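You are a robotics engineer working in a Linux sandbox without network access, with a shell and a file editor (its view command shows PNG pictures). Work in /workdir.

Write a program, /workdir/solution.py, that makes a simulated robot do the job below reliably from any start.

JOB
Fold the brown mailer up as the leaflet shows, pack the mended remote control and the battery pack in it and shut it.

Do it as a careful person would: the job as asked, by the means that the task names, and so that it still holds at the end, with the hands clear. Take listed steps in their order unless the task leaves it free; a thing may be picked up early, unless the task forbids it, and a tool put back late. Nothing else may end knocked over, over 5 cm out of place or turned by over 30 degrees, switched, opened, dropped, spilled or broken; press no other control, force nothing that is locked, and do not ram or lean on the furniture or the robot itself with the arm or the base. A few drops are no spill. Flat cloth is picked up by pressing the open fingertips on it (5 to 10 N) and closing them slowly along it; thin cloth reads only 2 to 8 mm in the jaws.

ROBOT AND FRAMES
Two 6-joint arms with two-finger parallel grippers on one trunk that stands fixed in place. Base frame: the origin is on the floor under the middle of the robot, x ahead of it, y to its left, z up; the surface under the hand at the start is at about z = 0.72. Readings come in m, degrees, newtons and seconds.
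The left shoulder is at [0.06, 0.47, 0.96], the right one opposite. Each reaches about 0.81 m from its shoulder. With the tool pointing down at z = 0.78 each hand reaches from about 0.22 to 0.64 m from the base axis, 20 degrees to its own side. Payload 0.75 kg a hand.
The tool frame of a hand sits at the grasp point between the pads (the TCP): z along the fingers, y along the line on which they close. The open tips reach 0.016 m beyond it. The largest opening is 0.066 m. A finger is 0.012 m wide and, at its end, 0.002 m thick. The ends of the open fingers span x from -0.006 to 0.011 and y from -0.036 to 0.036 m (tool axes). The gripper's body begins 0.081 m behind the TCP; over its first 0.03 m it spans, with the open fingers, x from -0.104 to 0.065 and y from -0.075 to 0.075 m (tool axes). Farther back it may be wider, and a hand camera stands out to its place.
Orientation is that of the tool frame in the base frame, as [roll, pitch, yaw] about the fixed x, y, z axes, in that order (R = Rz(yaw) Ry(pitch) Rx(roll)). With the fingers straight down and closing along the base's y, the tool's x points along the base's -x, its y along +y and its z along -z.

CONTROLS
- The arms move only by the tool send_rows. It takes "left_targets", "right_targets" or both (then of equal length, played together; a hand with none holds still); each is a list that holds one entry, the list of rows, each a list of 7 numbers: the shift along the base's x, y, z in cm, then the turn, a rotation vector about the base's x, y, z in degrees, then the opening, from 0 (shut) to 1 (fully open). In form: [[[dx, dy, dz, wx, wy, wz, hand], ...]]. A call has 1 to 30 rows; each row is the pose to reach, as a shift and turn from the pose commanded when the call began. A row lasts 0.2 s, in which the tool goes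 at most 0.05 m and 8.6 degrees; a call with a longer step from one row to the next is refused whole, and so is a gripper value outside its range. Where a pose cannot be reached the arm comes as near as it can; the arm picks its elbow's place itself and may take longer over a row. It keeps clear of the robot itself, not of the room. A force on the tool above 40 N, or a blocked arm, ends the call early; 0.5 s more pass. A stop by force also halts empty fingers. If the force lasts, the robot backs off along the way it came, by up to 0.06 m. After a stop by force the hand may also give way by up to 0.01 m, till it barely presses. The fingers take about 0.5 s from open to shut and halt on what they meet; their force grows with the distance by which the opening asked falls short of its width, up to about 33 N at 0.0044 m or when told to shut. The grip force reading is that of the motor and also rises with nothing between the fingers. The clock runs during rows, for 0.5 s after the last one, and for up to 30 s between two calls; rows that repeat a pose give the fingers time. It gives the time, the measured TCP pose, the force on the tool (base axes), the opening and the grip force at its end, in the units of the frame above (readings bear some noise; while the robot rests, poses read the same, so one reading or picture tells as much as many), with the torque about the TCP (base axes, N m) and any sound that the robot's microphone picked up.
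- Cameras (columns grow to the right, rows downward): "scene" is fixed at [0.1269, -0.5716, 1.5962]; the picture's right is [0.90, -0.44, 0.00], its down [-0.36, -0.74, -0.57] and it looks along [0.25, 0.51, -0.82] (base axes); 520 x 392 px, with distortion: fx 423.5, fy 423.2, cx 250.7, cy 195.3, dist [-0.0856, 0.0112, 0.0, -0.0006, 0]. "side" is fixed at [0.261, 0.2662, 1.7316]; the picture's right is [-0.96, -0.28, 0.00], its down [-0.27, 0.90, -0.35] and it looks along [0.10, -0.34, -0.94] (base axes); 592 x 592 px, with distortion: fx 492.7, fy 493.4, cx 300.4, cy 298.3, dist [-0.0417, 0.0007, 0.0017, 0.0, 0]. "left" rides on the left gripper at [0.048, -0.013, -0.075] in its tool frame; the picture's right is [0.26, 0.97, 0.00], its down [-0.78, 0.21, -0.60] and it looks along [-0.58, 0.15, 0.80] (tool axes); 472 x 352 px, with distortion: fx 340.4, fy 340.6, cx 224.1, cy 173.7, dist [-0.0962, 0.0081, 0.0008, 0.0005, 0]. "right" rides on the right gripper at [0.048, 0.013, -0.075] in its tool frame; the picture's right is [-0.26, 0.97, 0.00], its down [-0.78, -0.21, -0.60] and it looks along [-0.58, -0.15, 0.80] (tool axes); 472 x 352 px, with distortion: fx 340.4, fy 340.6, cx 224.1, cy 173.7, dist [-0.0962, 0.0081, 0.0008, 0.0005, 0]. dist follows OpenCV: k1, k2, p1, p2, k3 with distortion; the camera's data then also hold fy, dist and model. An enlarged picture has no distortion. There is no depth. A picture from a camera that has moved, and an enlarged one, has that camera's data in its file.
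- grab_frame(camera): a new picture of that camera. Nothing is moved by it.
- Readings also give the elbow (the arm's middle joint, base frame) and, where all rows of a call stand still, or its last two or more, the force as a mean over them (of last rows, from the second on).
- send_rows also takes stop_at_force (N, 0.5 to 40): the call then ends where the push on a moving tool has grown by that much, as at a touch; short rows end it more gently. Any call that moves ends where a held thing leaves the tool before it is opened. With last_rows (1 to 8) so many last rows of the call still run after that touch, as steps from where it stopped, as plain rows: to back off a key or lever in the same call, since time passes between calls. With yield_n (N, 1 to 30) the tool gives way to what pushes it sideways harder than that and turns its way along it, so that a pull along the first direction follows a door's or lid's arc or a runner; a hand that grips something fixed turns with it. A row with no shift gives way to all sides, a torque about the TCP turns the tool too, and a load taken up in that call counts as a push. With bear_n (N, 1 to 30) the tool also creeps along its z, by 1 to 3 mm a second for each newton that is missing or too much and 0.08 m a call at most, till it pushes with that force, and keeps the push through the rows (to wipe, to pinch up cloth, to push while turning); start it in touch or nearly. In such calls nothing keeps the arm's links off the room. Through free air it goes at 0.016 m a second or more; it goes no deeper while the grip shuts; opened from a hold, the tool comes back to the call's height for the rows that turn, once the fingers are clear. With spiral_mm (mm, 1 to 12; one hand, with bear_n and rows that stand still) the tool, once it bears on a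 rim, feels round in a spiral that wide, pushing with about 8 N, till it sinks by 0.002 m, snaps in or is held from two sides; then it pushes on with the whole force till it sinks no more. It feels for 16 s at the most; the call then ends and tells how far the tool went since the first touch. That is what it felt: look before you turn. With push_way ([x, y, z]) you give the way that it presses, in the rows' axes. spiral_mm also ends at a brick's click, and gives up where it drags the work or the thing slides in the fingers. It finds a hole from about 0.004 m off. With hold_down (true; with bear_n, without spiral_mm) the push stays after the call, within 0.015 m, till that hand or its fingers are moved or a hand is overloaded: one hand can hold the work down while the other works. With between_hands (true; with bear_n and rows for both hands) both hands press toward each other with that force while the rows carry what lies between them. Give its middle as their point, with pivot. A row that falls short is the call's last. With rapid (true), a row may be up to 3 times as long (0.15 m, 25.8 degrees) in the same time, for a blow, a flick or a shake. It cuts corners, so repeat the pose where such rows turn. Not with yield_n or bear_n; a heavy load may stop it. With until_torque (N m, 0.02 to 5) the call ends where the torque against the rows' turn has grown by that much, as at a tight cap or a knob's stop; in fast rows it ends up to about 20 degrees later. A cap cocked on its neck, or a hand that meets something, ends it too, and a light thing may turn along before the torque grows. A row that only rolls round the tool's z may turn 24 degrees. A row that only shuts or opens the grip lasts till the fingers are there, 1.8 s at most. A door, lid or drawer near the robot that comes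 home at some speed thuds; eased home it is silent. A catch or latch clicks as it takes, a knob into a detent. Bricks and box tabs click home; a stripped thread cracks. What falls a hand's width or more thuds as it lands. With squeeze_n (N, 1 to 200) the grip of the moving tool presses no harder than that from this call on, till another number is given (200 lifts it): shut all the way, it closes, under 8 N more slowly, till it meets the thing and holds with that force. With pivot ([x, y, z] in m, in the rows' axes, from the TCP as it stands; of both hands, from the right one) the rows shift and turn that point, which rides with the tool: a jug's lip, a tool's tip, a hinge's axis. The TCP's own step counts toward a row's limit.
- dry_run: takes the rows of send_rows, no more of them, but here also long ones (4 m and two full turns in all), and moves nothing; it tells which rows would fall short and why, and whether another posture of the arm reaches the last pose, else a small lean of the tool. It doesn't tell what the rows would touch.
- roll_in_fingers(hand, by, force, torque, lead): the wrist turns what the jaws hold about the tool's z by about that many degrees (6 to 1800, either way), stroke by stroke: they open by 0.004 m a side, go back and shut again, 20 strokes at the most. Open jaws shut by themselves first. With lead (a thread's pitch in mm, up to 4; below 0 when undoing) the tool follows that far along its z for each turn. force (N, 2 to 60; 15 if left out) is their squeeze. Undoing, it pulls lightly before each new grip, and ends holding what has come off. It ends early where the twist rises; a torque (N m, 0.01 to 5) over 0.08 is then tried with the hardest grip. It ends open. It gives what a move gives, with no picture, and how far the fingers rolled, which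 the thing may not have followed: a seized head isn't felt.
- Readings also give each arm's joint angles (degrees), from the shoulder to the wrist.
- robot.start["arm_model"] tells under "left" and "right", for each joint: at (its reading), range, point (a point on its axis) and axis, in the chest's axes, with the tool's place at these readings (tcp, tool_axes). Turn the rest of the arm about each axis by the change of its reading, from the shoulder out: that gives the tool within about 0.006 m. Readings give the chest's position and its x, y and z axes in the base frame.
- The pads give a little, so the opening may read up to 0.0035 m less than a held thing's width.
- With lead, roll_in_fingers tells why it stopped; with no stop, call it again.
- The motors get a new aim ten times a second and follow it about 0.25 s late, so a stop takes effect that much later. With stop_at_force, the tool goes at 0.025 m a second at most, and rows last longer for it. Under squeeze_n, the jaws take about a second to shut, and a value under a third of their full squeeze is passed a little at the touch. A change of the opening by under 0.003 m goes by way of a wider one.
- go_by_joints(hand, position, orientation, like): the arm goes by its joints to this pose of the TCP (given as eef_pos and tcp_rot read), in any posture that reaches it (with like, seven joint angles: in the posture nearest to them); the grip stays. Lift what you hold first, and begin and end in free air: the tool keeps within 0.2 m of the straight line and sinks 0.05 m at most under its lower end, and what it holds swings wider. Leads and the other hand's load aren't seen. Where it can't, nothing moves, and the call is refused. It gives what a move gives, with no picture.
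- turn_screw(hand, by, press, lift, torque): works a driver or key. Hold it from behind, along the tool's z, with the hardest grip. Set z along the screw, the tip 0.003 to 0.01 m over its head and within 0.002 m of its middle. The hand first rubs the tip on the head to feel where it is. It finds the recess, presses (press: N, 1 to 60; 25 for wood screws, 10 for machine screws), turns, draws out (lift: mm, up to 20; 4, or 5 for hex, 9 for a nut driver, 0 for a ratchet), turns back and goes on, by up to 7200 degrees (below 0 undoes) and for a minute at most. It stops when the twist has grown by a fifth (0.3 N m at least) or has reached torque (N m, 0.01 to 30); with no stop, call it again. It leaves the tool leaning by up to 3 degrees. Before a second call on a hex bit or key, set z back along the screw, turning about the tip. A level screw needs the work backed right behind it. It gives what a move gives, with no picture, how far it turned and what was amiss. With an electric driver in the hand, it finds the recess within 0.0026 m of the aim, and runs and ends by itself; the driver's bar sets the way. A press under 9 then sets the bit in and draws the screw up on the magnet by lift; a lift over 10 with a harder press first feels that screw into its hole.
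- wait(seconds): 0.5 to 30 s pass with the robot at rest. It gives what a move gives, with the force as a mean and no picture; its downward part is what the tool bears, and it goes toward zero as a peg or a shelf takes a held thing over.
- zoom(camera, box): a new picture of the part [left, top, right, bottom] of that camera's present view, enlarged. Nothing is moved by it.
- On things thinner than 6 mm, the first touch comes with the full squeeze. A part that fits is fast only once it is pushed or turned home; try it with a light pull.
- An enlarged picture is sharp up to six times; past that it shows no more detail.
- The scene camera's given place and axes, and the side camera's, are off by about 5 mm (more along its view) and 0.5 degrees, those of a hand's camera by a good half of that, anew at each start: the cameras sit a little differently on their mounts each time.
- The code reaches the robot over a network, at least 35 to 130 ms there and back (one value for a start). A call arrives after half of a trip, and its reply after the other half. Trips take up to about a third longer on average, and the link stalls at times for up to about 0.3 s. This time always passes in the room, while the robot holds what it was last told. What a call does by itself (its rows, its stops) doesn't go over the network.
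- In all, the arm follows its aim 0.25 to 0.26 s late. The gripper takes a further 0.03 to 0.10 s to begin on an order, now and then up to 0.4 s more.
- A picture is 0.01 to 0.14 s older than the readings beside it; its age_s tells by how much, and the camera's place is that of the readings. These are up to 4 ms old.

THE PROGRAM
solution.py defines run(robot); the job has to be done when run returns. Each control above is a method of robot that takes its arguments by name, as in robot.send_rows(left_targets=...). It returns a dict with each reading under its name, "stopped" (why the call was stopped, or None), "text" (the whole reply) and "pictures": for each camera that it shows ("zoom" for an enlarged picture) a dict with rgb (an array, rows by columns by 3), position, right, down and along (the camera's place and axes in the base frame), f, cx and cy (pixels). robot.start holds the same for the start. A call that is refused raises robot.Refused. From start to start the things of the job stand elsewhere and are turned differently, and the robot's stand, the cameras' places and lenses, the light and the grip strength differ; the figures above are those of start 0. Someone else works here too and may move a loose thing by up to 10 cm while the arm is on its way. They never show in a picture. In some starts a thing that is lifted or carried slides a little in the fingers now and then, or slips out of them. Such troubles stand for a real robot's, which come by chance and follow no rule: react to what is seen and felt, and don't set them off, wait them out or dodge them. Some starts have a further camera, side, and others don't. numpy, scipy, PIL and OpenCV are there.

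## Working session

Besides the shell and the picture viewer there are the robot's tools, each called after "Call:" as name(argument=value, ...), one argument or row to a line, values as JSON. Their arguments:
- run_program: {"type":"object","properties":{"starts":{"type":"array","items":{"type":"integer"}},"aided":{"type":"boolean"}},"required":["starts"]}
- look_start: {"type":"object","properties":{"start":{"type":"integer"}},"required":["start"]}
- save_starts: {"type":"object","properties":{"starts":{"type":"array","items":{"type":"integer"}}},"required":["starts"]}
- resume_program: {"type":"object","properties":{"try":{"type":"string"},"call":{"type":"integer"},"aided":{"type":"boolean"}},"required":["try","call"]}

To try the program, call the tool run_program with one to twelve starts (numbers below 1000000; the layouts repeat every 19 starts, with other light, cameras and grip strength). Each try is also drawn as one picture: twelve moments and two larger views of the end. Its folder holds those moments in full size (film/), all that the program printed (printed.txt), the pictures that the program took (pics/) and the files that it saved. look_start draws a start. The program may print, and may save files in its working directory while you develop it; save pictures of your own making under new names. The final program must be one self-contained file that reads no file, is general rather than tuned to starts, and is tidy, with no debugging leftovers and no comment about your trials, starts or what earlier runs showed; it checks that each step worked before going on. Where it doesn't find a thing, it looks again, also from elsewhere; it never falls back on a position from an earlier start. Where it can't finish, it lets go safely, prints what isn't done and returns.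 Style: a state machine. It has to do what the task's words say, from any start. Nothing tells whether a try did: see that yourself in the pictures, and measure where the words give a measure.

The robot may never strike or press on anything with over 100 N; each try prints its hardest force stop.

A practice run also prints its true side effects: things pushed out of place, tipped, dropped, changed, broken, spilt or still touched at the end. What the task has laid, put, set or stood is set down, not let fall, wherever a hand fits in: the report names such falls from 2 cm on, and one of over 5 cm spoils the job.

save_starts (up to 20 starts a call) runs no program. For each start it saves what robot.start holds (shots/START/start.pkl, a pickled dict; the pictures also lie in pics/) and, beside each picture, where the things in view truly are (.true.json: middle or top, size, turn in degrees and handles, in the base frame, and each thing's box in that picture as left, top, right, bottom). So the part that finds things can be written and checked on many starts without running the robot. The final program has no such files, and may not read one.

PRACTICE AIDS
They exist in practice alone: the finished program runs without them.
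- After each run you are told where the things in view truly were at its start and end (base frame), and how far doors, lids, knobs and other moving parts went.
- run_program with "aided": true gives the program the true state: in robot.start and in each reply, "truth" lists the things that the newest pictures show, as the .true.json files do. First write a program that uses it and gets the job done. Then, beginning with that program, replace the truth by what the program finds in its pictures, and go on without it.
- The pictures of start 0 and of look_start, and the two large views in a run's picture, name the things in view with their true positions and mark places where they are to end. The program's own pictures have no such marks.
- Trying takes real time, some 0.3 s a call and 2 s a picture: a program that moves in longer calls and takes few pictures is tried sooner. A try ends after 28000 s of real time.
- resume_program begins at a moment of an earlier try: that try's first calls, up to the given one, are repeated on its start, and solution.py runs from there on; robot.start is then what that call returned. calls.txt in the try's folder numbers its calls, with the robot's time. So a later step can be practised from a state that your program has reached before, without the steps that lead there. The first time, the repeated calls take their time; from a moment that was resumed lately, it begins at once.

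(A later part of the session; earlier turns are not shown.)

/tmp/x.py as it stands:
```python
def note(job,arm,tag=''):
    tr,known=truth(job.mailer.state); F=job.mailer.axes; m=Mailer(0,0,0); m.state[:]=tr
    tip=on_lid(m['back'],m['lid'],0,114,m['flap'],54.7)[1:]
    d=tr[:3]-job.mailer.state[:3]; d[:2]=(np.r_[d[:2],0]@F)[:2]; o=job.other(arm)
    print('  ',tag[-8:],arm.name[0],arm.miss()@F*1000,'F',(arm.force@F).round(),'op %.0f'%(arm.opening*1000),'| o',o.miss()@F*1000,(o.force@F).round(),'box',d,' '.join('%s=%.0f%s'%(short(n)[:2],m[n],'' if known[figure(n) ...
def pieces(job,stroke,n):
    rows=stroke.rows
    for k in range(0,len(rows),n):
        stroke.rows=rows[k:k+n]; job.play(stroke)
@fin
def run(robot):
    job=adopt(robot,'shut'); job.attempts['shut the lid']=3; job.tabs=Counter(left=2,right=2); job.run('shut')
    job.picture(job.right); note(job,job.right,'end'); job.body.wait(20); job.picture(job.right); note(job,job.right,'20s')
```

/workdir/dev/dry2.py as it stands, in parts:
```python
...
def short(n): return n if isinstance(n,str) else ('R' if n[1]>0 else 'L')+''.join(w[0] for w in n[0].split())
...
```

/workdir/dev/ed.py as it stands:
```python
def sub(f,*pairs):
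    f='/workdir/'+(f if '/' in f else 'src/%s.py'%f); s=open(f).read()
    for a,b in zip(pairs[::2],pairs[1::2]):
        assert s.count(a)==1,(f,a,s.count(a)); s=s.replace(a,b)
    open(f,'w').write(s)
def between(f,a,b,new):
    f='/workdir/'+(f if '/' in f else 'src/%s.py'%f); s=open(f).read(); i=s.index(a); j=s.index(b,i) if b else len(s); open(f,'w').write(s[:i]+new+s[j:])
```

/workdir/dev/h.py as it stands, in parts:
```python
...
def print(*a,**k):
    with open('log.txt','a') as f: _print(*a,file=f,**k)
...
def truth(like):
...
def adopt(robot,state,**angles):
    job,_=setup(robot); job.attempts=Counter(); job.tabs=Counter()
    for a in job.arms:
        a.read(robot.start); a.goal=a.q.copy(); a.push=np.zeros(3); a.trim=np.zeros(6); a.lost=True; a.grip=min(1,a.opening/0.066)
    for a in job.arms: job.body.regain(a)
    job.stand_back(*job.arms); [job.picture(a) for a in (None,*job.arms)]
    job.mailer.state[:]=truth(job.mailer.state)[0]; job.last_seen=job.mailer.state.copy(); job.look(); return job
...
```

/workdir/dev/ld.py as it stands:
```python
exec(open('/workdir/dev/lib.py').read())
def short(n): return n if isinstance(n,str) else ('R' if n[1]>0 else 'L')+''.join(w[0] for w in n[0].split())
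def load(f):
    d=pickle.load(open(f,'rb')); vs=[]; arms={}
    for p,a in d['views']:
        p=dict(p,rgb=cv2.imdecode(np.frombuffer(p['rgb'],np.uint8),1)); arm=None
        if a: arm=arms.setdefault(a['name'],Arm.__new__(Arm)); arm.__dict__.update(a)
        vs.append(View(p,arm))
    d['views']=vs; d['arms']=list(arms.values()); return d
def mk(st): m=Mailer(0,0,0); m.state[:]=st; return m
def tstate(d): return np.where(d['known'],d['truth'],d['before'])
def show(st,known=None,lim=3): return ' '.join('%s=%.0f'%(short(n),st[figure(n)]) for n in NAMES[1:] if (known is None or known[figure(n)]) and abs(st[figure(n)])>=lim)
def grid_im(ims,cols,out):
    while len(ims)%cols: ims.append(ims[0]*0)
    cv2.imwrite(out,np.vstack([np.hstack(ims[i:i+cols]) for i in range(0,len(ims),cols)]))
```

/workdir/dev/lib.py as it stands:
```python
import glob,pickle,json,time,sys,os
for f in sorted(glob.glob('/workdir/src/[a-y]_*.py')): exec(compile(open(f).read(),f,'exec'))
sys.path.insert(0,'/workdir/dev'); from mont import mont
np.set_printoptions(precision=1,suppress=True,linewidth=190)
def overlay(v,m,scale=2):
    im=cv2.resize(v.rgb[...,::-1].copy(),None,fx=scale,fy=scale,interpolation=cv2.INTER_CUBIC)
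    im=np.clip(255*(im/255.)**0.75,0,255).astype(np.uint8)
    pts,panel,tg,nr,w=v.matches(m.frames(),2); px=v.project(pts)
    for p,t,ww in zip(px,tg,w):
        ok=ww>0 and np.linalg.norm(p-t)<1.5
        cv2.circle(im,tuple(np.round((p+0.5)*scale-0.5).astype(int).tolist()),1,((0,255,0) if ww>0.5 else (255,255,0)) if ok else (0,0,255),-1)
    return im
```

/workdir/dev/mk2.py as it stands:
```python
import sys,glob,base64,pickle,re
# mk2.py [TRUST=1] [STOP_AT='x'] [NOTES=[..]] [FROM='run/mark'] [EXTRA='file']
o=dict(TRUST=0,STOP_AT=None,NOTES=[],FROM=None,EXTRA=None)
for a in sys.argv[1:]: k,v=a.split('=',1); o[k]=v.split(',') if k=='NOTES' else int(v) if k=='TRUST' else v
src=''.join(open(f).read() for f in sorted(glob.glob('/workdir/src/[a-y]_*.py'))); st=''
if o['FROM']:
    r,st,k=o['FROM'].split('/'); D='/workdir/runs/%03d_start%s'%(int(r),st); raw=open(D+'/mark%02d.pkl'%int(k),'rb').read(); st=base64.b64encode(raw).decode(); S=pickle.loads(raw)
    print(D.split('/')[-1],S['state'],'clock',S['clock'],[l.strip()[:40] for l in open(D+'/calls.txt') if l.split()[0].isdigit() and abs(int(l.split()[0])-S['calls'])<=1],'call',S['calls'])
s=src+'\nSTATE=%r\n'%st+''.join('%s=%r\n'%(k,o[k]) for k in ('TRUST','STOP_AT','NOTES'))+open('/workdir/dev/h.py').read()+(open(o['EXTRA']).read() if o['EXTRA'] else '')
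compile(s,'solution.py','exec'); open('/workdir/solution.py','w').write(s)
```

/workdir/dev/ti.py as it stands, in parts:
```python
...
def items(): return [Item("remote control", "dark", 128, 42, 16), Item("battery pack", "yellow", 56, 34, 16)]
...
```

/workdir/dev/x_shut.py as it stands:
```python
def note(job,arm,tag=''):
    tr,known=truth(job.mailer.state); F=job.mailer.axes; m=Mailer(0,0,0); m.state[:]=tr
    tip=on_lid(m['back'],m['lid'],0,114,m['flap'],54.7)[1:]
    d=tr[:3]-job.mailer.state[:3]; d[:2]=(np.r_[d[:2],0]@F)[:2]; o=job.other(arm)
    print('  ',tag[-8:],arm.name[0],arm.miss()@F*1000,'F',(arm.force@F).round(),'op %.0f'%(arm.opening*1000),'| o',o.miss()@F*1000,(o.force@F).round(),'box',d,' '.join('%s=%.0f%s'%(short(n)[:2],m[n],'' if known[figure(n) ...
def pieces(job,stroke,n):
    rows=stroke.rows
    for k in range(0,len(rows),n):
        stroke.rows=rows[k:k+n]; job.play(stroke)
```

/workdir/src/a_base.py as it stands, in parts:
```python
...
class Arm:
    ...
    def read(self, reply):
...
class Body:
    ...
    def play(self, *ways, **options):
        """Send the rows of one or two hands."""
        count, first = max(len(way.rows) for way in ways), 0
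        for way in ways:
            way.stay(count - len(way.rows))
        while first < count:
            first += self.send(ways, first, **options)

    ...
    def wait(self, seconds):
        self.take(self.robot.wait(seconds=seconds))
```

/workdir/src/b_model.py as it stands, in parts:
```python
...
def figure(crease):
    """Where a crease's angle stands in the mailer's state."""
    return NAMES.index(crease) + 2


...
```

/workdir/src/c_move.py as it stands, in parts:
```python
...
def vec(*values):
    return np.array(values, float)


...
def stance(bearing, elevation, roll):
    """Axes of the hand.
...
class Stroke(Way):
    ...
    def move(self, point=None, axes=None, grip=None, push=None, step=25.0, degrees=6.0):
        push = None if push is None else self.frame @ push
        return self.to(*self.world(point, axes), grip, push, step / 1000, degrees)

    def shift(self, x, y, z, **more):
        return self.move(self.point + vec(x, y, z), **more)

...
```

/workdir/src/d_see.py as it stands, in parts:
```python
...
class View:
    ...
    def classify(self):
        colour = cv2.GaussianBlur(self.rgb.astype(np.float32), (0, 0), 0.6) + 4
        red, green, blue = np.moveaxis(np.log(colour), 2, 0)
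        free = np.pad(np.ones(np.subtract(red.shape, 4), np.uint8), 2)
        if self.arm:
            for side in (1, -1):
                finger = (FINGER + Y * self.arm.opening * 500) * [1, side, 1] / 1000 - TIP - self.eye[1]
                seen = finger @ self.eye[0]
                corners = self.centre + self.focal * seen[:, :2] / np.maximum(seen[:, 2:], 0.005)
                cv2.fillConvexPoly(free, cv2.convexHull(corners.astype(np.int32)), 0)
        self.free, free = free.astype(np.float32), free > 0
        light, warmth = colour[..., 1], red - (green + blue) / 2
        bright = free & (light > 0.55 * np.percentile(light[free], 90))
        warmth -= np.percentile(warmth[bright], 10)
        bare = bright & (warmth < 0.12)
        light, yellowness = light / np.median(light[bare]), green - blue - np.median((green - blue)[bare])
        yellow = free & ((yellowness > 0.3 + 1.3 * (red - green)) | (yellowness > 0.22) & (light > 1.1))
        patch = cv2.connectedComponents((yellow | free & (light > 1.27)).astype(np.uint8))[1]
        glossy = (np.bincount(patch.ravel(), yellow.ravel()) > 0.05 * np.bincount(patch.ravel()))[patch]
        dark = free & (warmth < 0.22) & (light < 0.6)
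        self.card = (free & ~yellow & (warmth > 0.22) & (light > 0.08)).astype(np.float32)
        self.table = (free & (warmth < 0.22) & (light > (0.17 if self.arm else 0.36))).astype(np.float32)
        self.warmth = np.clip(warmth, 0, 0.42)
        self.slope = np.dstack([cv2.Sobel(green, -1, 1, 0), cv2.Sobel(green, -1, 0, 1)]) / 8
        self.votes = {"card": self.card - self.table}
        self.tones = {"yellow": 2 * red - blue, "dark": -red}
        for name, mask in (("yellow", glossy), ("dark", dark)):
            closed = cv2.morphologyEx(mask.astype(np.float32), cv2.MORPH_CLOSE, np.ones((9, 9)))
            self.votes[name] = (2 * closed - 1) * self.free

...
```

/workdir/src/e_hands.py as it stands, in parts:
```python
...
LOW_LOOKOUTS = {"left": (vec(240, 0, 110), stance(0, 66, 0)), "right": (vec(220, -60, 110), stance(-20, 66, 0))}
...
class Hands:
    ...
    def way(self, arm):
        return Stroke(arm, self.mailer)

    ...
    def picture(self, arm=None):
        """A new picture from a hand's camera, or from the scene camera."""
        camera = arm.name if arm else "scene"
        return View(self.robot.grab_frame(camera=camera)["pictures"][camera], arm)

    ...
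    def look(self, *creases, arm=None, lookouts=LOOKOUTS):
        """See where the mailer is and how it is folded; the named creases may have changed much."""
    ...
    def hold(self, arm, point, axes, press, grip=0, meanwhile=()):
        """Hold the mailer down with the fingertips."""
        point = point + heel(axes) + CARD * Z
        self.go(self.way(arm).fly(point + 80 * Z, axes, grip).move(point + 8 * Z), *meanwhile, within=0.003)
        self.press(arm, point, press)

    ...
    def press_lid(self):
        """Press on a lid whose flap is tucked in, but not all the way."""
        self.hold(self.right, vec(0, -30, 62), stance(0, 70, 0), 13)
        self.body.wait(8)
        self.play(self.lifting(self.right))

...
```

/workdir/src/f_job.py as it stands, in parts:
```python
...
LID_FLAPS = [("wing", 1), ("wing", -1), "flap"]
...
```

```bash
cd /workdir && cat > /tmp/e1.py <<'EOF'
exec(open('/workdir/dev/ed.py').read())
sub('d_see','''        self.card = (free & ~yellow & (warmth > 0.22) & (light > 0.08)).astype(np.float32)
        self.table = (free & (warmth < 0.22) & (light > (0.17 if self.arm else 0.36))).astype(np.float32)
''','''        redness = cv2.GaussianBlur(red - green - 0.6 * (green - blue), (0, 0), 1.2)
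        floor = (redness - np.median(redness[bare]) > 0.25) & (light < 0.35)
        warmth[floor] = 0
        self.card = (free & ~yellow & (warmth > 0.22) & (light > 0.08)).astype(np.float32)
        self.table = (free & (warmth < 0.22) & (floor | (light > (0.17 if self.arm else 0.36)))).astype(np.float32)
''')
EOF
python3 dev/lid.py > /tmp/lid_before.txt; python3 /tmp/e1.py; python3 dev/lid.py > /tmp/lid_after.txt; paste -d'\n' /tmp/lid_before.txt /tmp/lid_after.txt; cat dev/h.py | head -80
```

```text
64 True [537.   1.] [ 5.9 -0.9 -0.7] back 91.7 lid 84.5 sum err 0.2 front 90
64 True [537.   1.] [ 5.9 -0.9 -0.7] back 91.7 lid 84.4 sum err 0.2 front 90
73 True [637.   1.] [ 3.   0.5 -0.3] back 92.0 lid 85.9 sum err -0.1 front 88
73 True [637.   1.] [ 3.   0.5 -0.3] back 92.0 lid 85.9 sum err -0.1 front 88
58 True [670.   1.] [-0.8 -2.2 -1. ] back 91.6 lid 86.4 sum err -1.7 front 90
58 True [670.   1.] [-0.8 -2.2 -1. ] back 91.6 lid 86.4 sum err -1.7 front 90
57 True [647.   1.] [ 1.6  2.3 -0.2] back 90.3 lid 88.3 sum err -3.7 front 90
57 True [647.   1.] [ 1.6  2.3 -0.2] back 90.3 lid 88.3 sum err -3.7 front 90
59 True [670.   1.] [ 1.4 -2.4 -0.8] back 92.0 lid 86.7 sum err -3.7 front 89
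59 True [670.   1.] [ 1.4 -2.4 -0.8] back 92.0 lid 86.7 sum err -3.7 front 89
60 True [686.    0.9] [-0.3  0.2  0.1] back 90.6 lid 88.2 sum err -3.5 front 89
60 True [686.    0.9] [-0.3  0.2  0.1] back 90.6 lid 88.2 sum err -3.5 front 89
63 True [662.    0.9] [-7.3  1.4 -0. ] back 92.3 lid 87.0 sum err -3.0 front 89
63 True [662.    0.9] [-7.3  1.4 -0. ] back 92.3 lid 87.0 sum err -3.0 front 89
66 True [662.   1.] [ 1.2 -1.3 -0.2] back 92.2 lid 86.4 sum err -3.7 front 90
66 True [662.   1.] [ 1.2 -1.3 -0.2] back 92.2 lid 86.4 sum err -3.7 front 90
70 True [650.   1.] [1.4 2.1 0.4] back 91.6 lid 86.5 sum err -4.3 front 89
70 True [650.   1.] [1.4 2.1 0.4] back 91.6 lid 86.5 sum err -4.3 front 89
72 True [692.   1.] [ 1.4  0.3 -0.1] back 88.6 lid 89.6 sum err -4.1 front 89
72 True [692.   1.] [ 1.4  0.3 -0.1] back 88.6 lid 89.6 sum err -4.1 front 89
75 True [657.   1.] [ 2.1  0.1 -0.6] back 90.1 lid 88.3 sum err -3.9 front 89
75 True [657.   1.] [ 2.1  0.1 -0.6] back 90.1 lid 88.3 sum err -3.9 front 89
74 True [720.    0.7] [-2.3  1.7 -0.1] back 92.3 lid 49.0 sum err -41.0 front 89
74 True [667.    0.9] [-2.5  2.4 -0.2] back 92.3 lid 85.4 sum err -4.6 front 89

# ======== development harness
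import pickle, time, base64, traceback, zlib
from PIL import Image
np.set_printoptions(precision=1,suppress=True,linewidth=170)
_print=print
def print(*a,**k):
    with open('log.txt','a') as f: _print(*a,file=f,**k)
TN={'front':'front wall','back':'back wall','lid':'lid','flap':'tuck flap'}
for s_,n_ in ((1,'right'),(-1,'left')):
    for a_,b_ in (('front ear','front ear'),('back ear','back ear'),('wing','lid wing'),('outer','outer wall'),('top','wall top'),('inner','inner wall')): TN[a_,s_]=n_+' '+b_
def short(n): return n if isinstance(n,str) else ('R' if n[1]>0 else 'L')+''.join(w[0] for w in n[0].split())
class D: T={}; fresh=set(); gauge=np.zeros(3); calls=0; k=0; job=None; marks=0; pics={}; cpu=0
def upd(r):
    for t in r.get('truth',[]) or []: n=t['name'].replace('brown mailer ',''); D.T[n]=t; D.fresh.add(n)
def to_mine(x,y,yaw):
    p=turn(Z,D.gauge[2])[:2,:2]@[x-330,y]+[330,0]+D.gauge[:2]; return np.r_[p,yaw+D.gauge[2]]
def truth(like):
    m=Mailer(0,0,0); m.state[3:]=like[3:]; known=np.zeros(len(like),bool); known[:3]=True
    for k,n in TN.items():
        if n in D.fresh: m[k]=D.T[n]['now']; known[figure(k)]=True
    Rb=turn(Z,D.T['brown mailer']['yaw'])
    for k,c,sg in (('front','front ear',1),('back','back ear',-1),('lid','wing',-1)):
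        v=[q*np.array(D.T[TN[c,q]]['axis'])@Rb for q in (1,-1) if TN[c,q] in D.fresh]
        if v and not known[figure(k)] and (k!='lid' or known[figure('back')]):
            v=np.mean(v,0); m[k]=(np.degrees(np.arctan2(sg*v[2],-v[1]))+90)%360-90-(m['back'] if k=='lid' else 0); known[figure(k)]=True
    F=m.frames(); A=[[0,0]]; B=[D.T['brown mailer']['centre'][:2]]
    for k,n in TN.items():
        i=q=NAMES.index(k); ok=True
        while q: ok&=known[q+2]; q=PARENT[q]
        if not ok or n not in D.fresh or not isinstance(k,str) and k[0] not in('outer','top','inner'): continue
        A.append((F[0][i]@HINGE[i]+F[1][i])[:2]); B.append(D.T[n]['pivot'][:2])
        P=OUTLINES[i]; c=np.r_[(P.min(0)+P.max(0))/2,1.5]
        if k in('front','back','lid') or k[0] in('outer','top'): A.append((F[0][i]@c+F[1][i])[:2]); B.append(D.T[n]['centre'][:2])
    A=np.array(A);B=np.array(B)*1000; a=A-A.mean(0); b=B-B.mean(0); y0=np.radians(D.T['brown mailer']['yaw'])
    yaw=np.arctan2((a[:,0]*b[:,1]-a[:,1]*b[:,0]).sum()+1000*np.sin(y0),(a*b).sum()+1000*np.cos(y0))
    m.state[:3]=to_mine(*(B.mean(0)-rot_z(yaw)[:2,:2]@A.mean(0)),np.degrees(yaw)); return m.state,known
class Spy:
    def __init__(s,r):
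        s.r=r; s.start=dict(r.start); s.Refused=r.Refused; upd(r.start)
        if STATE: s.start['pictures']={n:dict(right=X,down=Y,along=Z,position=X) for n in HANDS}
    def __getattr__(s,n):
        def f(**k):
            D.calls+=1
            if n not in('grab_frame','zoom'): D.fresh=set()
            r=getattr(s.r,n)(**k); upd(r)
            wh='>'.join(f.name for f in traceback.extract_stack() if f.name in vars(Hands))
            if r.get('stopped'): print('   STOP',wh,r['stopped'][11:80].split(';')[0])
            for h in HANDS:
                F=np.linalg.norm(r.get(h+'_wrist_force',[0]))
                if n=='send_rows' and F>20: open('force.txt','a').write('%d %s %s %.0f\n'%(D.calls,wh,h,F))
            for line in r.get('text','').split('\n'):
                if any(w in line.lower() for w in ('click','thud','sound','crack','heard','short','reach')): print('   TEXT',line[:200])
            return r
        return f
_init=View.__init__
def init(s,p,arm=None):
    _init(s,p,arm); s.raw=(p,pickle.loads(pickle.dumps(arm.__dict__)) if arm else None)
View.__init__=init
def dump(kind,views,**more):
    D.k+=1; name='%s%02d'%(kind,D.k)
    raws=[(dict(p,rgb=cv2.imencode('.png',p['rgb'])[1].tobytes()),a) for p,a in (v.raw for v in views)]
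    pickle.dump(dict(views=raws,T=D.T,fresh=D.fresh,gauge=D.gauge,**more),open(name+'.pkl','wb')); return name
def show(st,known=None,ref=None,lim=3):
    return ' '.join('%s=%.0f'%(short(n),st[figure(n)]) for n in NAMES[1:] if (known is None or known[figure(n)]) and abs(st[figure(n)]-(0 if ref is None else ref[figure(n)]))>=lim)
_measure=measure
def measure(m,views,creases,earlier):
    before=m.state.copy(); t0=time.process_time(); ok=_measure(m,views,creases,earlier); got=m.state.copy(); cpu=time.process_time()-t0
    if 'brown mailer' not in D.T:
        name=dump('look',views,before=before,creases=creases,got=got,earlier=earlier); print(name,'%.0fs'%D.job.body.reply['clock'],ok,got[:3],show(got,ref=D.last,lim=2.5)); D.last=got; return ok
    tr,known=truth(got); name=dump('look',views,before=before,creases=creases,truth=tr,known=known,got=got,earlier=earlier)
    want=np.array([n in creases and len(creases)<8 for n in NAMES[1:]]); e=got-tr
    print(name,'%.0fs'%D.job.body.reply['clock'],tr[:3],show(tr,known,np.where(np.r_[0,0,0,want],-999,D.last),2.5),'| err',e[:3],show(e,known,lim=3.5),'q%.2f'%m.q[1],'' if ok else 'NOT OK')
    D.last=np.where(known,tr,D.last)
    if TRUST: m.state[:]=np.where(known,tr,before); return True
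    return ok
D.last=np.zeros(19)
_spot=spot
def spot(it,views):
    ok=_spot(it,views); t=[x for n,x in D.T.items() if it.name in n]
```

View /workdir/view/lid.png

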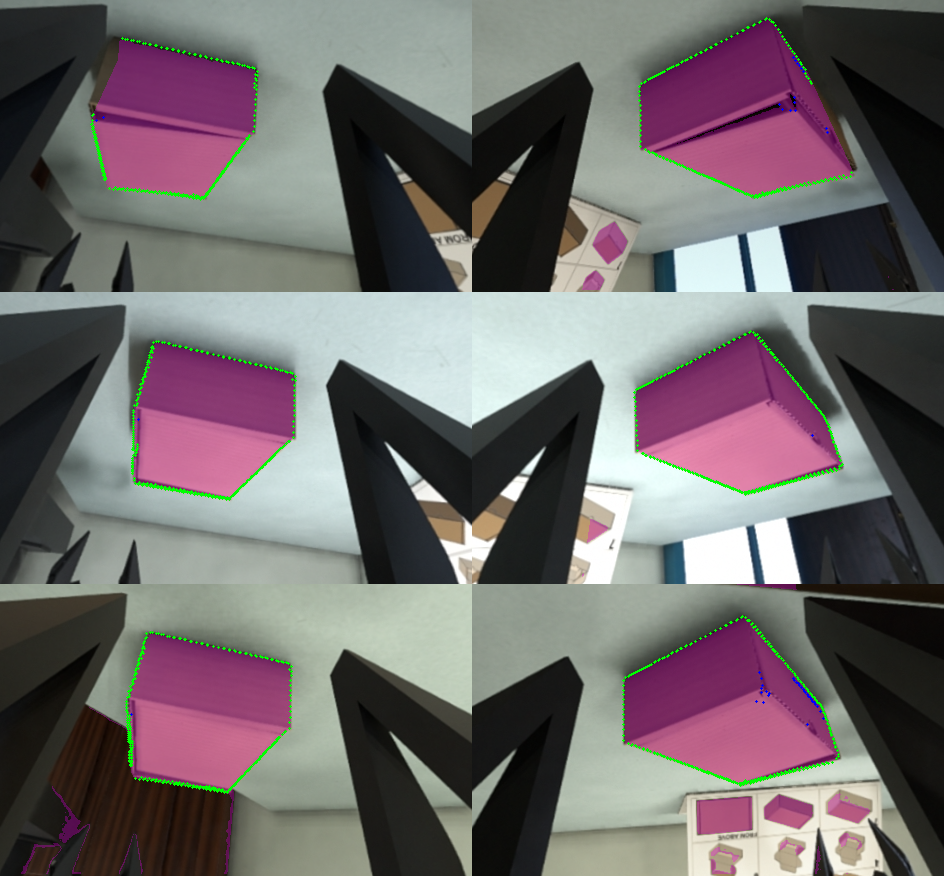

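```bash
cd /workdir; sed -n 80,200p dev/h.py; cat > /tmp/fl.py <<'EOF'
import sys,json,glob
exec(open('/workdir/dev/ld.py').read())
from PIL import Image
res=[]
for f in sorted(glob.glob('/workdir/runs/100_start*/pics/*.png'))[::2]:
    rgb=np.array(Image.open(f).convert('RGB'))
    colour = cv2.GaussianBlur(rgb.astype(np.float32), (0, 0), 0.6) + 4
    red, green, blue = np.moveaxis(np.log(colour), 2, 0)
    light, warmth = colour[..., 1], red - (green + blue) / 2
    bright = (light > 0.55 * np.percentile(light, 90))
    warmth -= np.percentile(warmth[bright], 10)
    bare = bright & (warmth < 0.12); light=light/np.median(light[bare])
    redness = cv2.GaussianBlur(red - green - 0.6 * (green - blue), (0, 0), 1.2)
    floor = (redness - np.median(redness[bare]) > 0.25) & (light < 0.35)&(warmth>0.22)&(light>0.08)
    res.append((floor.sum(),f,floor,rgb))
import collections
by=collections.defaultdict(list)
for r in res: by[r[1].split('/')[3]].append(r)
ims=[]
for k,v in by.items():
    w=max(v,key=lambda r:r[0]); print(k,len(v),np.percentile([r[0] for r in v],[50,90,100]),w[1][-14:])
    im=w[3].copy(); im[w[2]]=(255,0,255); ims.append(cv2.resize(im,(354,264))[:,:,::-1])
grid_im(ims,4,'/workdir/view/floor.png')
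EOF
python3 /tmp/fl.py
```

```text
    ok=_spot(it,views); t=[x for n,x in D.T.items() if it.name in n]
    if not t: print(dump('item',views,item=it.name),ok,it.state); return ok
    t=t[0]; tr=to_mine(*np.array(t['centre'][:2])*1000,t['yaw']+90*(it.colour=='dark')); e=it.state-tr; e[2]=(e[2]+90)%180-90
    print(dump('item',views,item=it.name,truth=tr),it.name[:6],'%.2f'%ok,tr,'z',t['centre'][2],'err',e,it.size[2],np.array(it.q)*100)
    if TRUST: it.state[:]=tr; return 1
    return ok
_showing=Item.showing
def showing(it,views,least=0.75):
    r=_showing(it,views,least)
    if least<0.5: print(dump('item',views,item=it.name),'local %.2f'%r,it.state,np.array(it.q)*100)
    return r
Item.showing=showing
_survey=Hands.survey
def survey(s):
    views=_survey(s)
    if 'brown mailer' in D.T:
        tr=truth(s.mailer.state)[0]; D.gauge=np.r_[0,0,s.mailer.state[2]-tr[2]]; D.gauge[:2]=s.mailer.state[:2]-to_mine(*tr[:3])[:2]
    print(dump('survey',views,got=s.mailer.state),'gauge',D.gauge,[np.degrees(a.offsets) for a in s.arms]); return views
Hands.survey=survey
_nip=Hands.nip
def nip(s,arm,pinch,tilt,*a):
    w=_nip(s,arm,pinch,tilt,*a); print('   nip',arm.name[0],tilt,'%.1f'%w,s.way(arm).miss); return w
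Hands.nip=nip
def mark(job,state):
    D.marks+=1; S=dict(arms={a.name:a.__dict__ for a in job.arms},mailer=job.mailer.state,attempts=job.attempts,tabs=job.tabs,bench=job.bench.state,unpacked=len(job.unpacked),state=state,gauge=D.gauge,last=D.last,clock=job.body.reply['clock'],calls=D.calls)
    pickle.dump(S,open('mark%02d.pkl'%D.marks,'wb')); print('-- m%d %s (call %d)'%(D.marks,state,D.calls)) if state!=D.state else None; D.state=state
    if state==STOP_AT: raise SystemExit
D.state=None
for n_ in 'begin make_room side_creases lid_up front_wall back_wall ears walls_upright side_walls pack lid_flaps shut'.split():
    def w_(s,f=getattr(Job,n_),n=n_): mark(s,n); return f(s)
    setattr(Job,n_,w_)
def note(job,arm,tag=''):
    w=job.way(arm); tr,known=truth(job.mailer.state); F=w.frame
    print('    ',tag,arm.name[0],'miss',arm.miss()@F*1000,'F',arm.force@F,'op %.1f'%(arm.opening*1000),'box',tr[:3]-job.mailer.state[:3],show(tr,known,job.mailer.state,4))
_play=Body.play
def play(s,*ways,**o):
    _play(s,*ways,**o); st=[f for f in traceback.extract_stack() if f.name in NOTES]
    if st and 'brown mailer' in D.T and not any(f.name in('settle','go','stand_back','resume') for f in traceback.extract_stack()): note(D.job,ways[0].arm,'%s:%d'%(st[-1].name,st[-1].lineno))
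Body.play=play
def setup(robot):
    job=D.job=Job(Spy(robot)); state='begin'
    if STATE:
        S=pickle.loads(base64.b64decode(STATE))
        for a in job.arms: a.__dict__.update(S['arms'][a.name])
        job.mailer.state[:]=S['mailer']; job.last_seen=job.mailer.state.copy(); job.tabs=S.get('tabs',Counter(left=2,right=2)); job.attempts=S['attempts']; job.unpacked=dict(list(job.unpacked.items())[2-S['unpacked']:]); job.bench.state[:]=S.get('bench',job.bench.state); state=S['state']; D.gauge=S['gauge']; D.last=S['last']; D.calls=S['calls']
    return job,state
def run(robot):
    job,state=setup(robot)
    try: job.run(state)
    except SystemExit: pass
    except Exception: print(traceback.format_exc())
    _print(open('log.txt').read().strip().split('\n')[-1][:200])
def adopt(robot,state,**angles):
    job,_=setup(robot); job.attempts=Counter(); job.tabs=Counter()
    for a in job.arms:
        a.read(robot.start); a.goal=a.q.copy(); a.push=np.zeros(3); a.trim=np.zeros(6); a.lost=True; a.grip=min(1,a.opening/0.066)
    for a in job.arms: job.body.regain(a)
    job.stand_back(*job.arms); [job.picture(a) for a in (None,*job.arms)]
    job.mailer.state[:]=truth(job.mailer.state)[0]; job.last_seen=job.mailer.state.copy(); job.look(); return job
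def fin(f):
    def run(robot):
        try: f(robot)
        except SystemExit: pass
        except Exception: print(traceback.format_exc())
        _print(open('log.txt').read())
    return run
100_start57 37 [    2.    592.8 28356. ] /000_scene.png
100_start58 39 [  35.  278. 5877.] s/012_left.png
100_start59 40 [  16.   329.6 5479. ] /000_scene.png
100_start60 35 [  28.   534.6 6798. ] s/012_left.png
100_start63 37 [   0.   521.2 9599. ] /004_scene.png
100_start64 38 [   23.    753.1 14556. ] /000_scene.png
100_start66 39 [  24.   207.4 3848. ] s/012_left.png
100_start70 39 [   56.    737.4 10886. ] /004_scene.png
100_start72 45 [  56.   283.8 3306. ] s/012_left.png
100_start73 37 [  27.   779.4 3294. ] s/012_left.png
100_start74 63 [14441.  17845.6 19929. ] s/116_left.png
100_start75 43 [   56.   540. 11904.] /000_scene.png
```

View /workdir/view/floor.png

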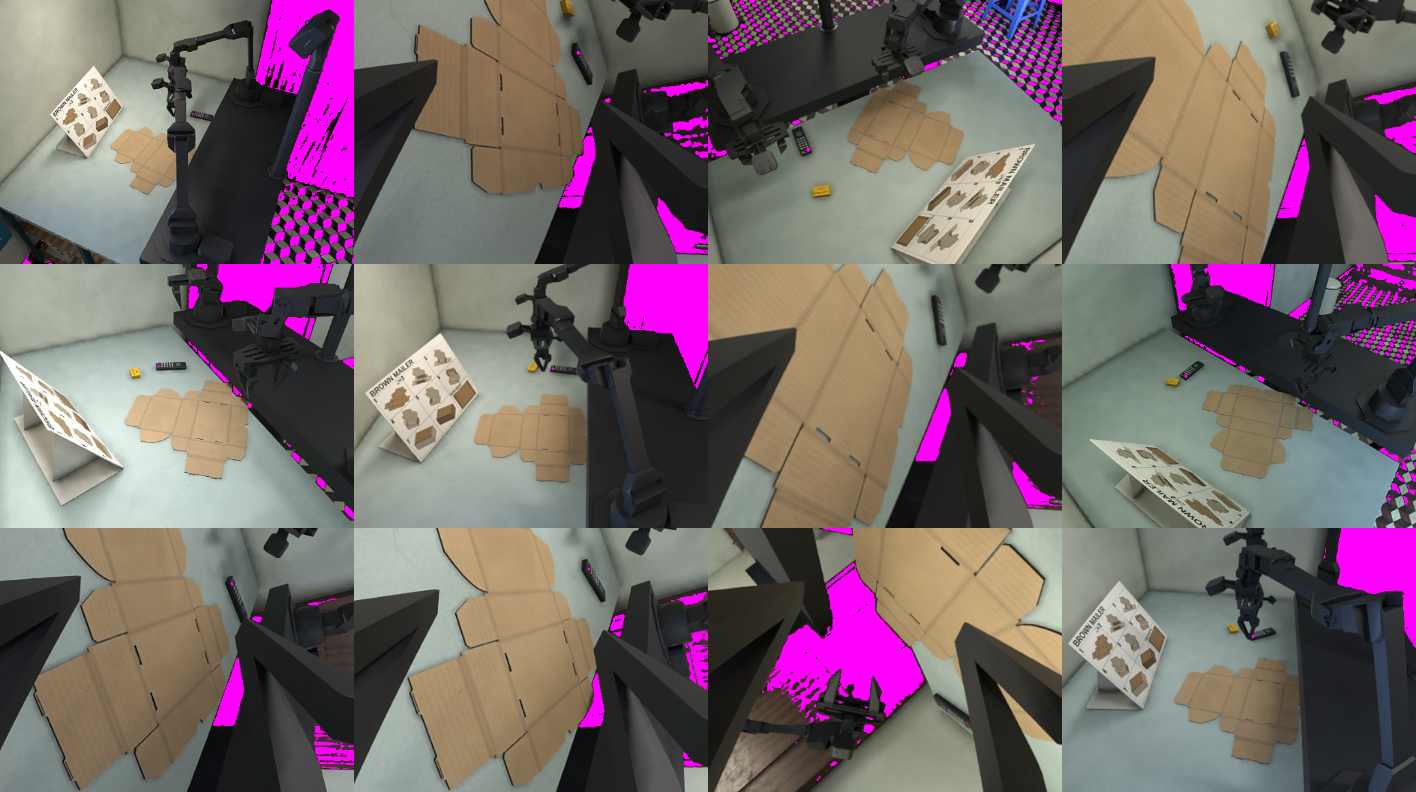

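```bash
cd /workdir && cat > /tmp/shut2.py <<'EOF'
@fin
def run(robot):
    job=adopt(robot,'shut')
    def tell(tag): job.picture(job.right); job.picture(); tr,kn=truth(job.mailer.state); print(tag,'%.0f'%job.body.reply['clock'],' '.join('%s=%.1f%s'%(short(n),tr[figure(n)],'' if kn[figure(n)] else '?') for n in ('front','back','lid','flap',('wing',1),('wing',-1))))
    tell('start'); job.body.wait(15); tell('15s')
    job.press_lid(); tell('pressed')
    job.look("lid", *LID_FLAPS, lookouts=LOW_LOOKOUTS); print(job.mailer['back'],job.mailer['lid']); tell('looked')
    job.body.wait(15); tell('15s')
EOF
cat dev/x_shut.py /tmp/shut2.py > /tmp/x.py; python3 dev/mk2.py FROM=100/64/99 EXTRA=/tmp/x.py NOTES=press_lid
```

```text
100_start64 shut clock 0 ['1 2.8 s send_rows'] call 0
```

Call:
resume_program(
  try="100_start64",
  call=369,
  aided=true,
)

```text
start 64: the program ran to its end; ended at 869 s after 29 calls; force stops 0; side effects: none; picture: runs/103_start64/film.png
truly, at the start (base frame, m): brown mailer middle [0.295, 0.055, 0.721], turned -86.0 degrees; mended remote control middle [0.278, -0.357, 0.728], turned -94.0 degrees; brown mailer inside top [0.299, 0.055, 0.723], turned -86.0 degrees; battery pack middle [0.424, -0.351, 0.728], turned -101.0 degrees; brown mailer back wall middle [0.384, 0.061, 0.721], turned to -0.0 degrees (shut 90.0, open 0.0); brown mailer right back ear middle [0.391, -0.06, 0.721], turned to 0.0 degrees (shut 90.0, open 0.0); brown mailer right outer wall middle [0.303, -0.074, 0.721], turned to -0.0 degrees (shut 90.0, open 0.0); brown mailer lid middle [0.472, 0.066, 0.721], turned to -0.0 degrees (shut 90.0, open 0.0); brown mailer front wall middle [0.206, 0.049, 0.721], turned to 0.0 degrees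 (shut 90.0, open 0.0); brown mailer right wall top middle [0.305, -0.107, 0.721], turned to 0.0 degrees (shut 90.0, open 0.0); brown mailer right inner wall middle [0.307, -0.141, 0.721], turned to 0.0 degrees (shut 90.0, open 0.0); brown mailer right lid wing middle [0.48, -0.043, 0.721], turned to 0.0 degrees (shut 90.0, open 0.0); brown mailer left back ear middle [0.375, 0.182, 0.721], turned to 0.0 degrees (shut 90.0, open 0.0); brown mailer right front ear middle [0.215, -0.071, 0.721], turned to -0.0 degrees (shut 90.0, open 0.0); brown mailer left outer wall middle [0.287, 0.184, 0.721], turned to -0.0 degrees (shut 90.0, open 0.0); brown mailer left lid wing middle [0.466, 0.176, 0.721], turned to 0.0 degrees (shut 90.0, open 0.0)
truly, at the end (base frame, m): brown mailer middle [0.343, -0.006, 0.721], turned -89.0 degrees; mended remote control middle [0.333, -0.008, 0.731], turned 178.0 degrees; brown mailer inside top [0.347, -0.006, 0.723], turned -89.0 degrees; battery pack middle [0.376, -0.006, 0.731], turned 91.0 degrees; brown mailer right wall top middle [0.345, -0.101, 0.782], turned to 92.6 degrees (shut 90.0, open 0.0); brown mailer right outer wall middle [0.345, -0.104, 0.752], turned to 89.6 degrees (shut 90.0, open 0.0); brown mailer right lid wing middle [0.343, -0.091, 0.762], turned to 93.8 degrees (shut 90.0, open 0.0); brown mailer right inner wall middle [0.345, -0.097, 0.752], turned to 86.7 degrees (shut 90.0, open 0.0); brown mailer left wall top middle [0.342, 0.089, 0.783], turned to 82.9 degrees (shut 90.0, open 0.0); brown mailer left outer wall middle [0.342, 0.093, 0.752], turned to 89.6 degrees (shut 90.0, open 0.0); brown mailer left inner wall middle [0.342, 0.085, 0.753], turned to 96.3 degrees (shut 90.0, open 0.0); brown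 mailer left lid wing middle [0.341, 0.08, 0.762], turned to 91.8 degrees (shut 90.0, open 0.0); brown mailer tuck flap middle [0.287, -0.007, 0.759], turned to 92.6 degrees (shut 90.0, open 0.0); brown mailer lid middle [0.344, -0.006, 0.784], turned to 86.7 degrees (shut 90.0, open 0.0); brown mailer front wall middle [0.283, -0.007, 0.752], turned to 88.1 degrees (shut 90.0, open 0.0); brown mailer back wall middle [0.402, -0.005, 0.752], turned to 91.3 degrees (shut 90.0, open 0.0)
truly, parts that move: brown mailer back wall turns from 90 (shut) to 0 (open) degrees: -0 at the start, -0 to 91.3 on the way, 91.3 at the end; brown mailer right back ear turns from 90 (shut) to 0 (open) degrees: 0 at the start, 0 to 89.6 on the way, 89.5 at the end; brown mailer right outer wall turns from 90 (shut) to 0 (open) degrees: -0 at the start, -0 to 90 on the way, 89.6 at the end; brown mailer lid turns from 90 (shut) to 0 (open) degrees: -0 at the start, -0 to 91.1 on the way, 86.7 at the end; brown mailer front wall turns from 90 (shut) to 0 (open) degrees: 0 at the start, 0 to 88.2 on the way, 88.1 at the end; brown mailer right wall top turns from 90 (shut) to 0 (open) degrees: 0 at the start, 0 to 93.7 on the way, 92.6 at the end; brown mailer right inner wall turns from 90 (shut) to 0 (open) degrees: 0 at the start, 0 to 100 on the way, 86.7 at the end; brown mailer right lid wing turns from 90 (shut) to 0 (open) degrees: 0 at the start, 0 to 94 on the way, 93.8 at the end
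look01 817s [350.1  -6.  -89.6] front=88 back=91 lid=85 flap=94 Rw=94 Ro=90 Rt=93 Ri=87 Lw=92 Lo=90 Lt=83 Li=96 | err [-0.5  0.4 -0.1]  q0.86 
start 817 front=88.1 back=91.3 lid=84.6 flap=94.3 Rw=93.8 Lw=91.8
15s 834 front=88.1 back=91.3 lid=84.6 flap=94.3 Rw=93.8 Lw=91.8
   lid:1682 r [ 2.9 -2.6 -4.1] F [-1.  2.  9.] op 0 | o [ 0.  -1.1  3.3] [-0. -1. -0.] box [1.3 0.  0.3] ba=91 li=91 fl=88 Rw=94 Lw=92 tip [-55.   3.]
   lid:1682 r [ 3.  -2.6 -4.3] F [-3.  2. 11.] op 0 | o [ 0.  -1.1  3.4] [0. 0. 0.] box [1.3 0.  0.3] ba=91 li=91 fl=88 Rw=94 Lw=92 tip [-55.   3.]
   lid:1684 r [ 0.9  0.2 -1. ] F [-3.  2. -3.] op 0 | o [ 0.5 -1.2  4.2] [ 0. -1.  0.] box [ 1.6 -0.2  0.4] ba=91 li=87 fl=93 Rw=94 Lw=92 tip [-56.  12.]
pressed 849 front=88.1 back=91.3 lid=86.7 flap=92.6 Rw=93.8 Lw=91.8
look02 851s [349.4  -7.2 -89.3] lid=87 flap=93 Rw=94 Lw=92 | err [ 0.   0.3 -0.2] Rw=-4 q0.89 
92.59486200848787 85.01209814174337
looked 851 front=88.1 back=91.3 lid=86.7 flap=92.6 Rw=93.8 Lw=91.8
15s 868 front=88.1 back=91.3 lid=86.7 flap=92.6 Rw=93.8 Lw=91.8
```

```bash
cd /workdir && cat > /tmp/shut2.py <<'EOF'
@fin
def run(robot):
    job=adopt(robot,'shut')
    def tell(tag): job.picture(job.right); tr,kn=truth(job.mailer.state); print(tag,'%.0f'%job.body.reply['clock'],' '.join('%s=%.1f%s'%(short(n),tr[figure(n)],'' if kn[figure(n)] else '?') for n in ('front','back','lid','flap',('wing',1),('wing',-1))))
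    for secs in (30,30):
        job.hold(job.right, vec(0, -30, 62), stance(0, 70, 0), 13)
        job.body.wait(secs); tell('held')
        s=job.way(job.right)
        for f in (8,5,3,2,1,0): s.move(push=-f*Z)
        job.play(s.shift(0,0,6,step=1).shift(20,0,80)); tell('pressed')
    job.look("lid", *LID_FLAPS, lookouts=LOW_LOOKOUTS); print(job.mailer['back'],job.mailer['lid']); tell('looked')
EOF
cat dev/x_shut.py /tmp/shut2.py > /tmp/x.py; python3 dev/mk2.py FROM=100/64/99 EXTRA=/tmp/x.py NOTES=press_lid
```

```text
100_start64 shut clock 0 ['1 2.8 s send_rows'] call 0
```

Call:
resume_program(
  try="100_start64",
  call=369,
  aided=true,
)

```text
start 64: the program ran to its end; ended at 899 s after 27 calls; force stops 0; side effects: none; picture: runs/104_start64/film.png
truly, at the start (base frame, m): brown mailer middle [0.295, 0.055, 0.721], turned -86.0 degrees; mended remote control middle [0.278, -0.357, 0.728], turned -94.0 degrees; brown mailer inside top [0.299, 0.055, 0.723], turned -86.0 degrees; battery pack middle [0.424, -0.351, 0.728], turned -101.0 degrees; brown mailer back wall middle [0.384, 0.061, 0.721], turned to -0.0 degrees (shut 90.0, open 0.0); brown mailer right back ear middle [0.391, -0.06, 0.721], turned to 0.0 degrees (shut 90.0, open 0.0); brown mailer right outer wall middle [0.303, -0.074, 0.721], turned to -0.0 degrees (shut 90.0, open 0.0); brown mailer lid middle [0.472, 0.066, 0.721], turned to -0.0 degrees (shut 90.0, open 0.0); brown mailer front wall middle [0.206, 0.049, 0.721], turned to 0.0 degrees (shut 90.0, open 0.0); brown mailer right wall top middle [0.305, -0.107, 0.721], turned to 0.0 degrees (shut 90.0, open 0.0); brown mailer right inner wall middle [0.307, -0.141, 0.721], turned to 0.0 degrees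 (shut 90.0, open 0.0); brown mailer right lid wing middle [0.48, -0.043, 0.721], turned to 0.0 degrees (shut 90.0, open 0.0); brown mailer left back ear middle [0.375, 0.182, 0.721], turned to 0.0 degrees (shut 90.0, open 0.0); brown mailer right front ear middle [0.215, -0.071, 0.721], turned to -0.0 degrees (shut 90.0, open 0.0); brown mailer left outer wall middle [0.287, 0.184, 0.721], turned to -0.0 degrees (shut 90.0, open 0.0); brown mailer left lid wing middle [0.466, 0.176, 0.721], turned to 0.0 degrees (shut 90.0, open 0.0)
truly, at the end (base frame, m): brown mailer middle [0.342, -0.007, 0.721], turned -89.0 degrees; mended remote control middle [0.333, -0.009, 0.731], turned 178.0 degrees; brown mailer right wall top middle [0.343, -0.103, 0.782], turned to 92.6 degrees (shut 90.0, open 0.0); brown mailer right outer wall middle [0.344, -0.106, 0.752], turned to 89.6 degrees (shut 90.0, open 0.0); brown mailer right lid wing middle [0.342, -0.093, 0.762], turned to 93.8 degrees (shut 90.0, open 0.0); brown mailer right inner wall middle [0.343, -0.099, 0.752], turned to 86.8 degrees (shut 90.0, open 0.0); brown mailer left wall top middle [0.341, 0.088, 0.783], turned to 82.9 degrees (shut 90.0, open 0.0); brown mailer left outer wall middle [0.341, 0.091, 0.752], turned to 89.6 degrees (shut 90.0, open 0.0); brown mailer left inner wall middle [0.341, 0.084, 0.753], turned to 96.3 degrees (shut 90.0, open 0.0); brown mailer left lid wing middle [0.34, 0.079, 0.762], turned to 91.7 degrees (shut 90.0, open 0.0); brown mailer tuck flap middle [0.286, -0.008, 0.76], turned to 92.6 degrees (shut 90.0, open 0.0); brown mailer lid middle [0.343, -0.007, 0.785], turned to 86.7 degrees (shut 90.0, open 0.0); brown mailer front wall middle [0.282, -0.008, 0.752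], turned to 88.1 degrees (shut 90.0, open 0.0); brown mailer back wall middle [0.401, -0.007, 0.752], turned to 91.3 degrees (shut 90.0, open 0.0)
truly, parts that move: brown mailer back wall turns from 90 (shut) to 0 (open) degrees: -0 at the start, -0 to 91.3 on the way, 91.3 at the end; brown mailer right back ear turns from 90 (shut) to 0 (open) degrees: 0 at the start, 0 to 0 on the way, 0 at the end; brown mailer right outer wall turns from 90 (shut) to 0 (open) degrees: -0 at the start, -0 to 89.6 on the way, 89.6 at the end; brown mailer lid turns from 90 (shut) to 0 (open) degrees: -0 at the start, -0 to 91.1 on the way, 86.7 at the end; brown mailer front wall turns from 90 (shut) to 0 (open) degrees: 0 at the start, 0 to 88.1 on the way, 88.1 at the end; brown mailer right wall top turns from 90 (shut) to 0 (open) degrees: 0 at the start, 0 to 92.7 on the way, 92.6 at the end; brown mailer right inner wall turns from 90 (shut) to 0 (open) degrees: 0 at the start, 0 to 86.8 on the way, 86.8 at the end; brown mailer right lid wing turns from 90 (shut) to 0 (open) degrees: 0 at the start, 0 to 93.8 on the way, 93.8 at the end
look01 817s [350.1  -6.  -89.6] front=88 back=91 lid=85 flap=94 Rw=94 Ro=90 Rt=93 Ri=87 Lw=92 Lo=90 Lt=83 Li=96 | err [-0.9  0.1 -0.1]  q0.76 
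held 853 front=88.1 back=91.3 lid=91.1 flap=88.5 Rw=93.8 Lw=91.8
pressed 857 front=88.1 back=91.3 lid=86.9 flap=92.4 Rw=93.8? Lw=91.8
held 891 front=88.1 back=91.3 lid=91.1 flap=88.5 Rw=93.8? Lw=91.7
pressed 895 front=88.1 back=91.3 lid=86.7 flap=92.6 Rw=93.8? Lw=91.7
look02 898s [348.2  -8.7 -89.5] lid=87 flap=93 Rw=94 Lw=92 | err [ 0.1  0.5 -0.1] Rw=-4 Ro=4 q0.82 
92.2747096165033 85.2526016436811
looked 898 front=88.1 back=91.3 lid=86.7 flap=92.6 Rw=93.8 Lw=91.7
```

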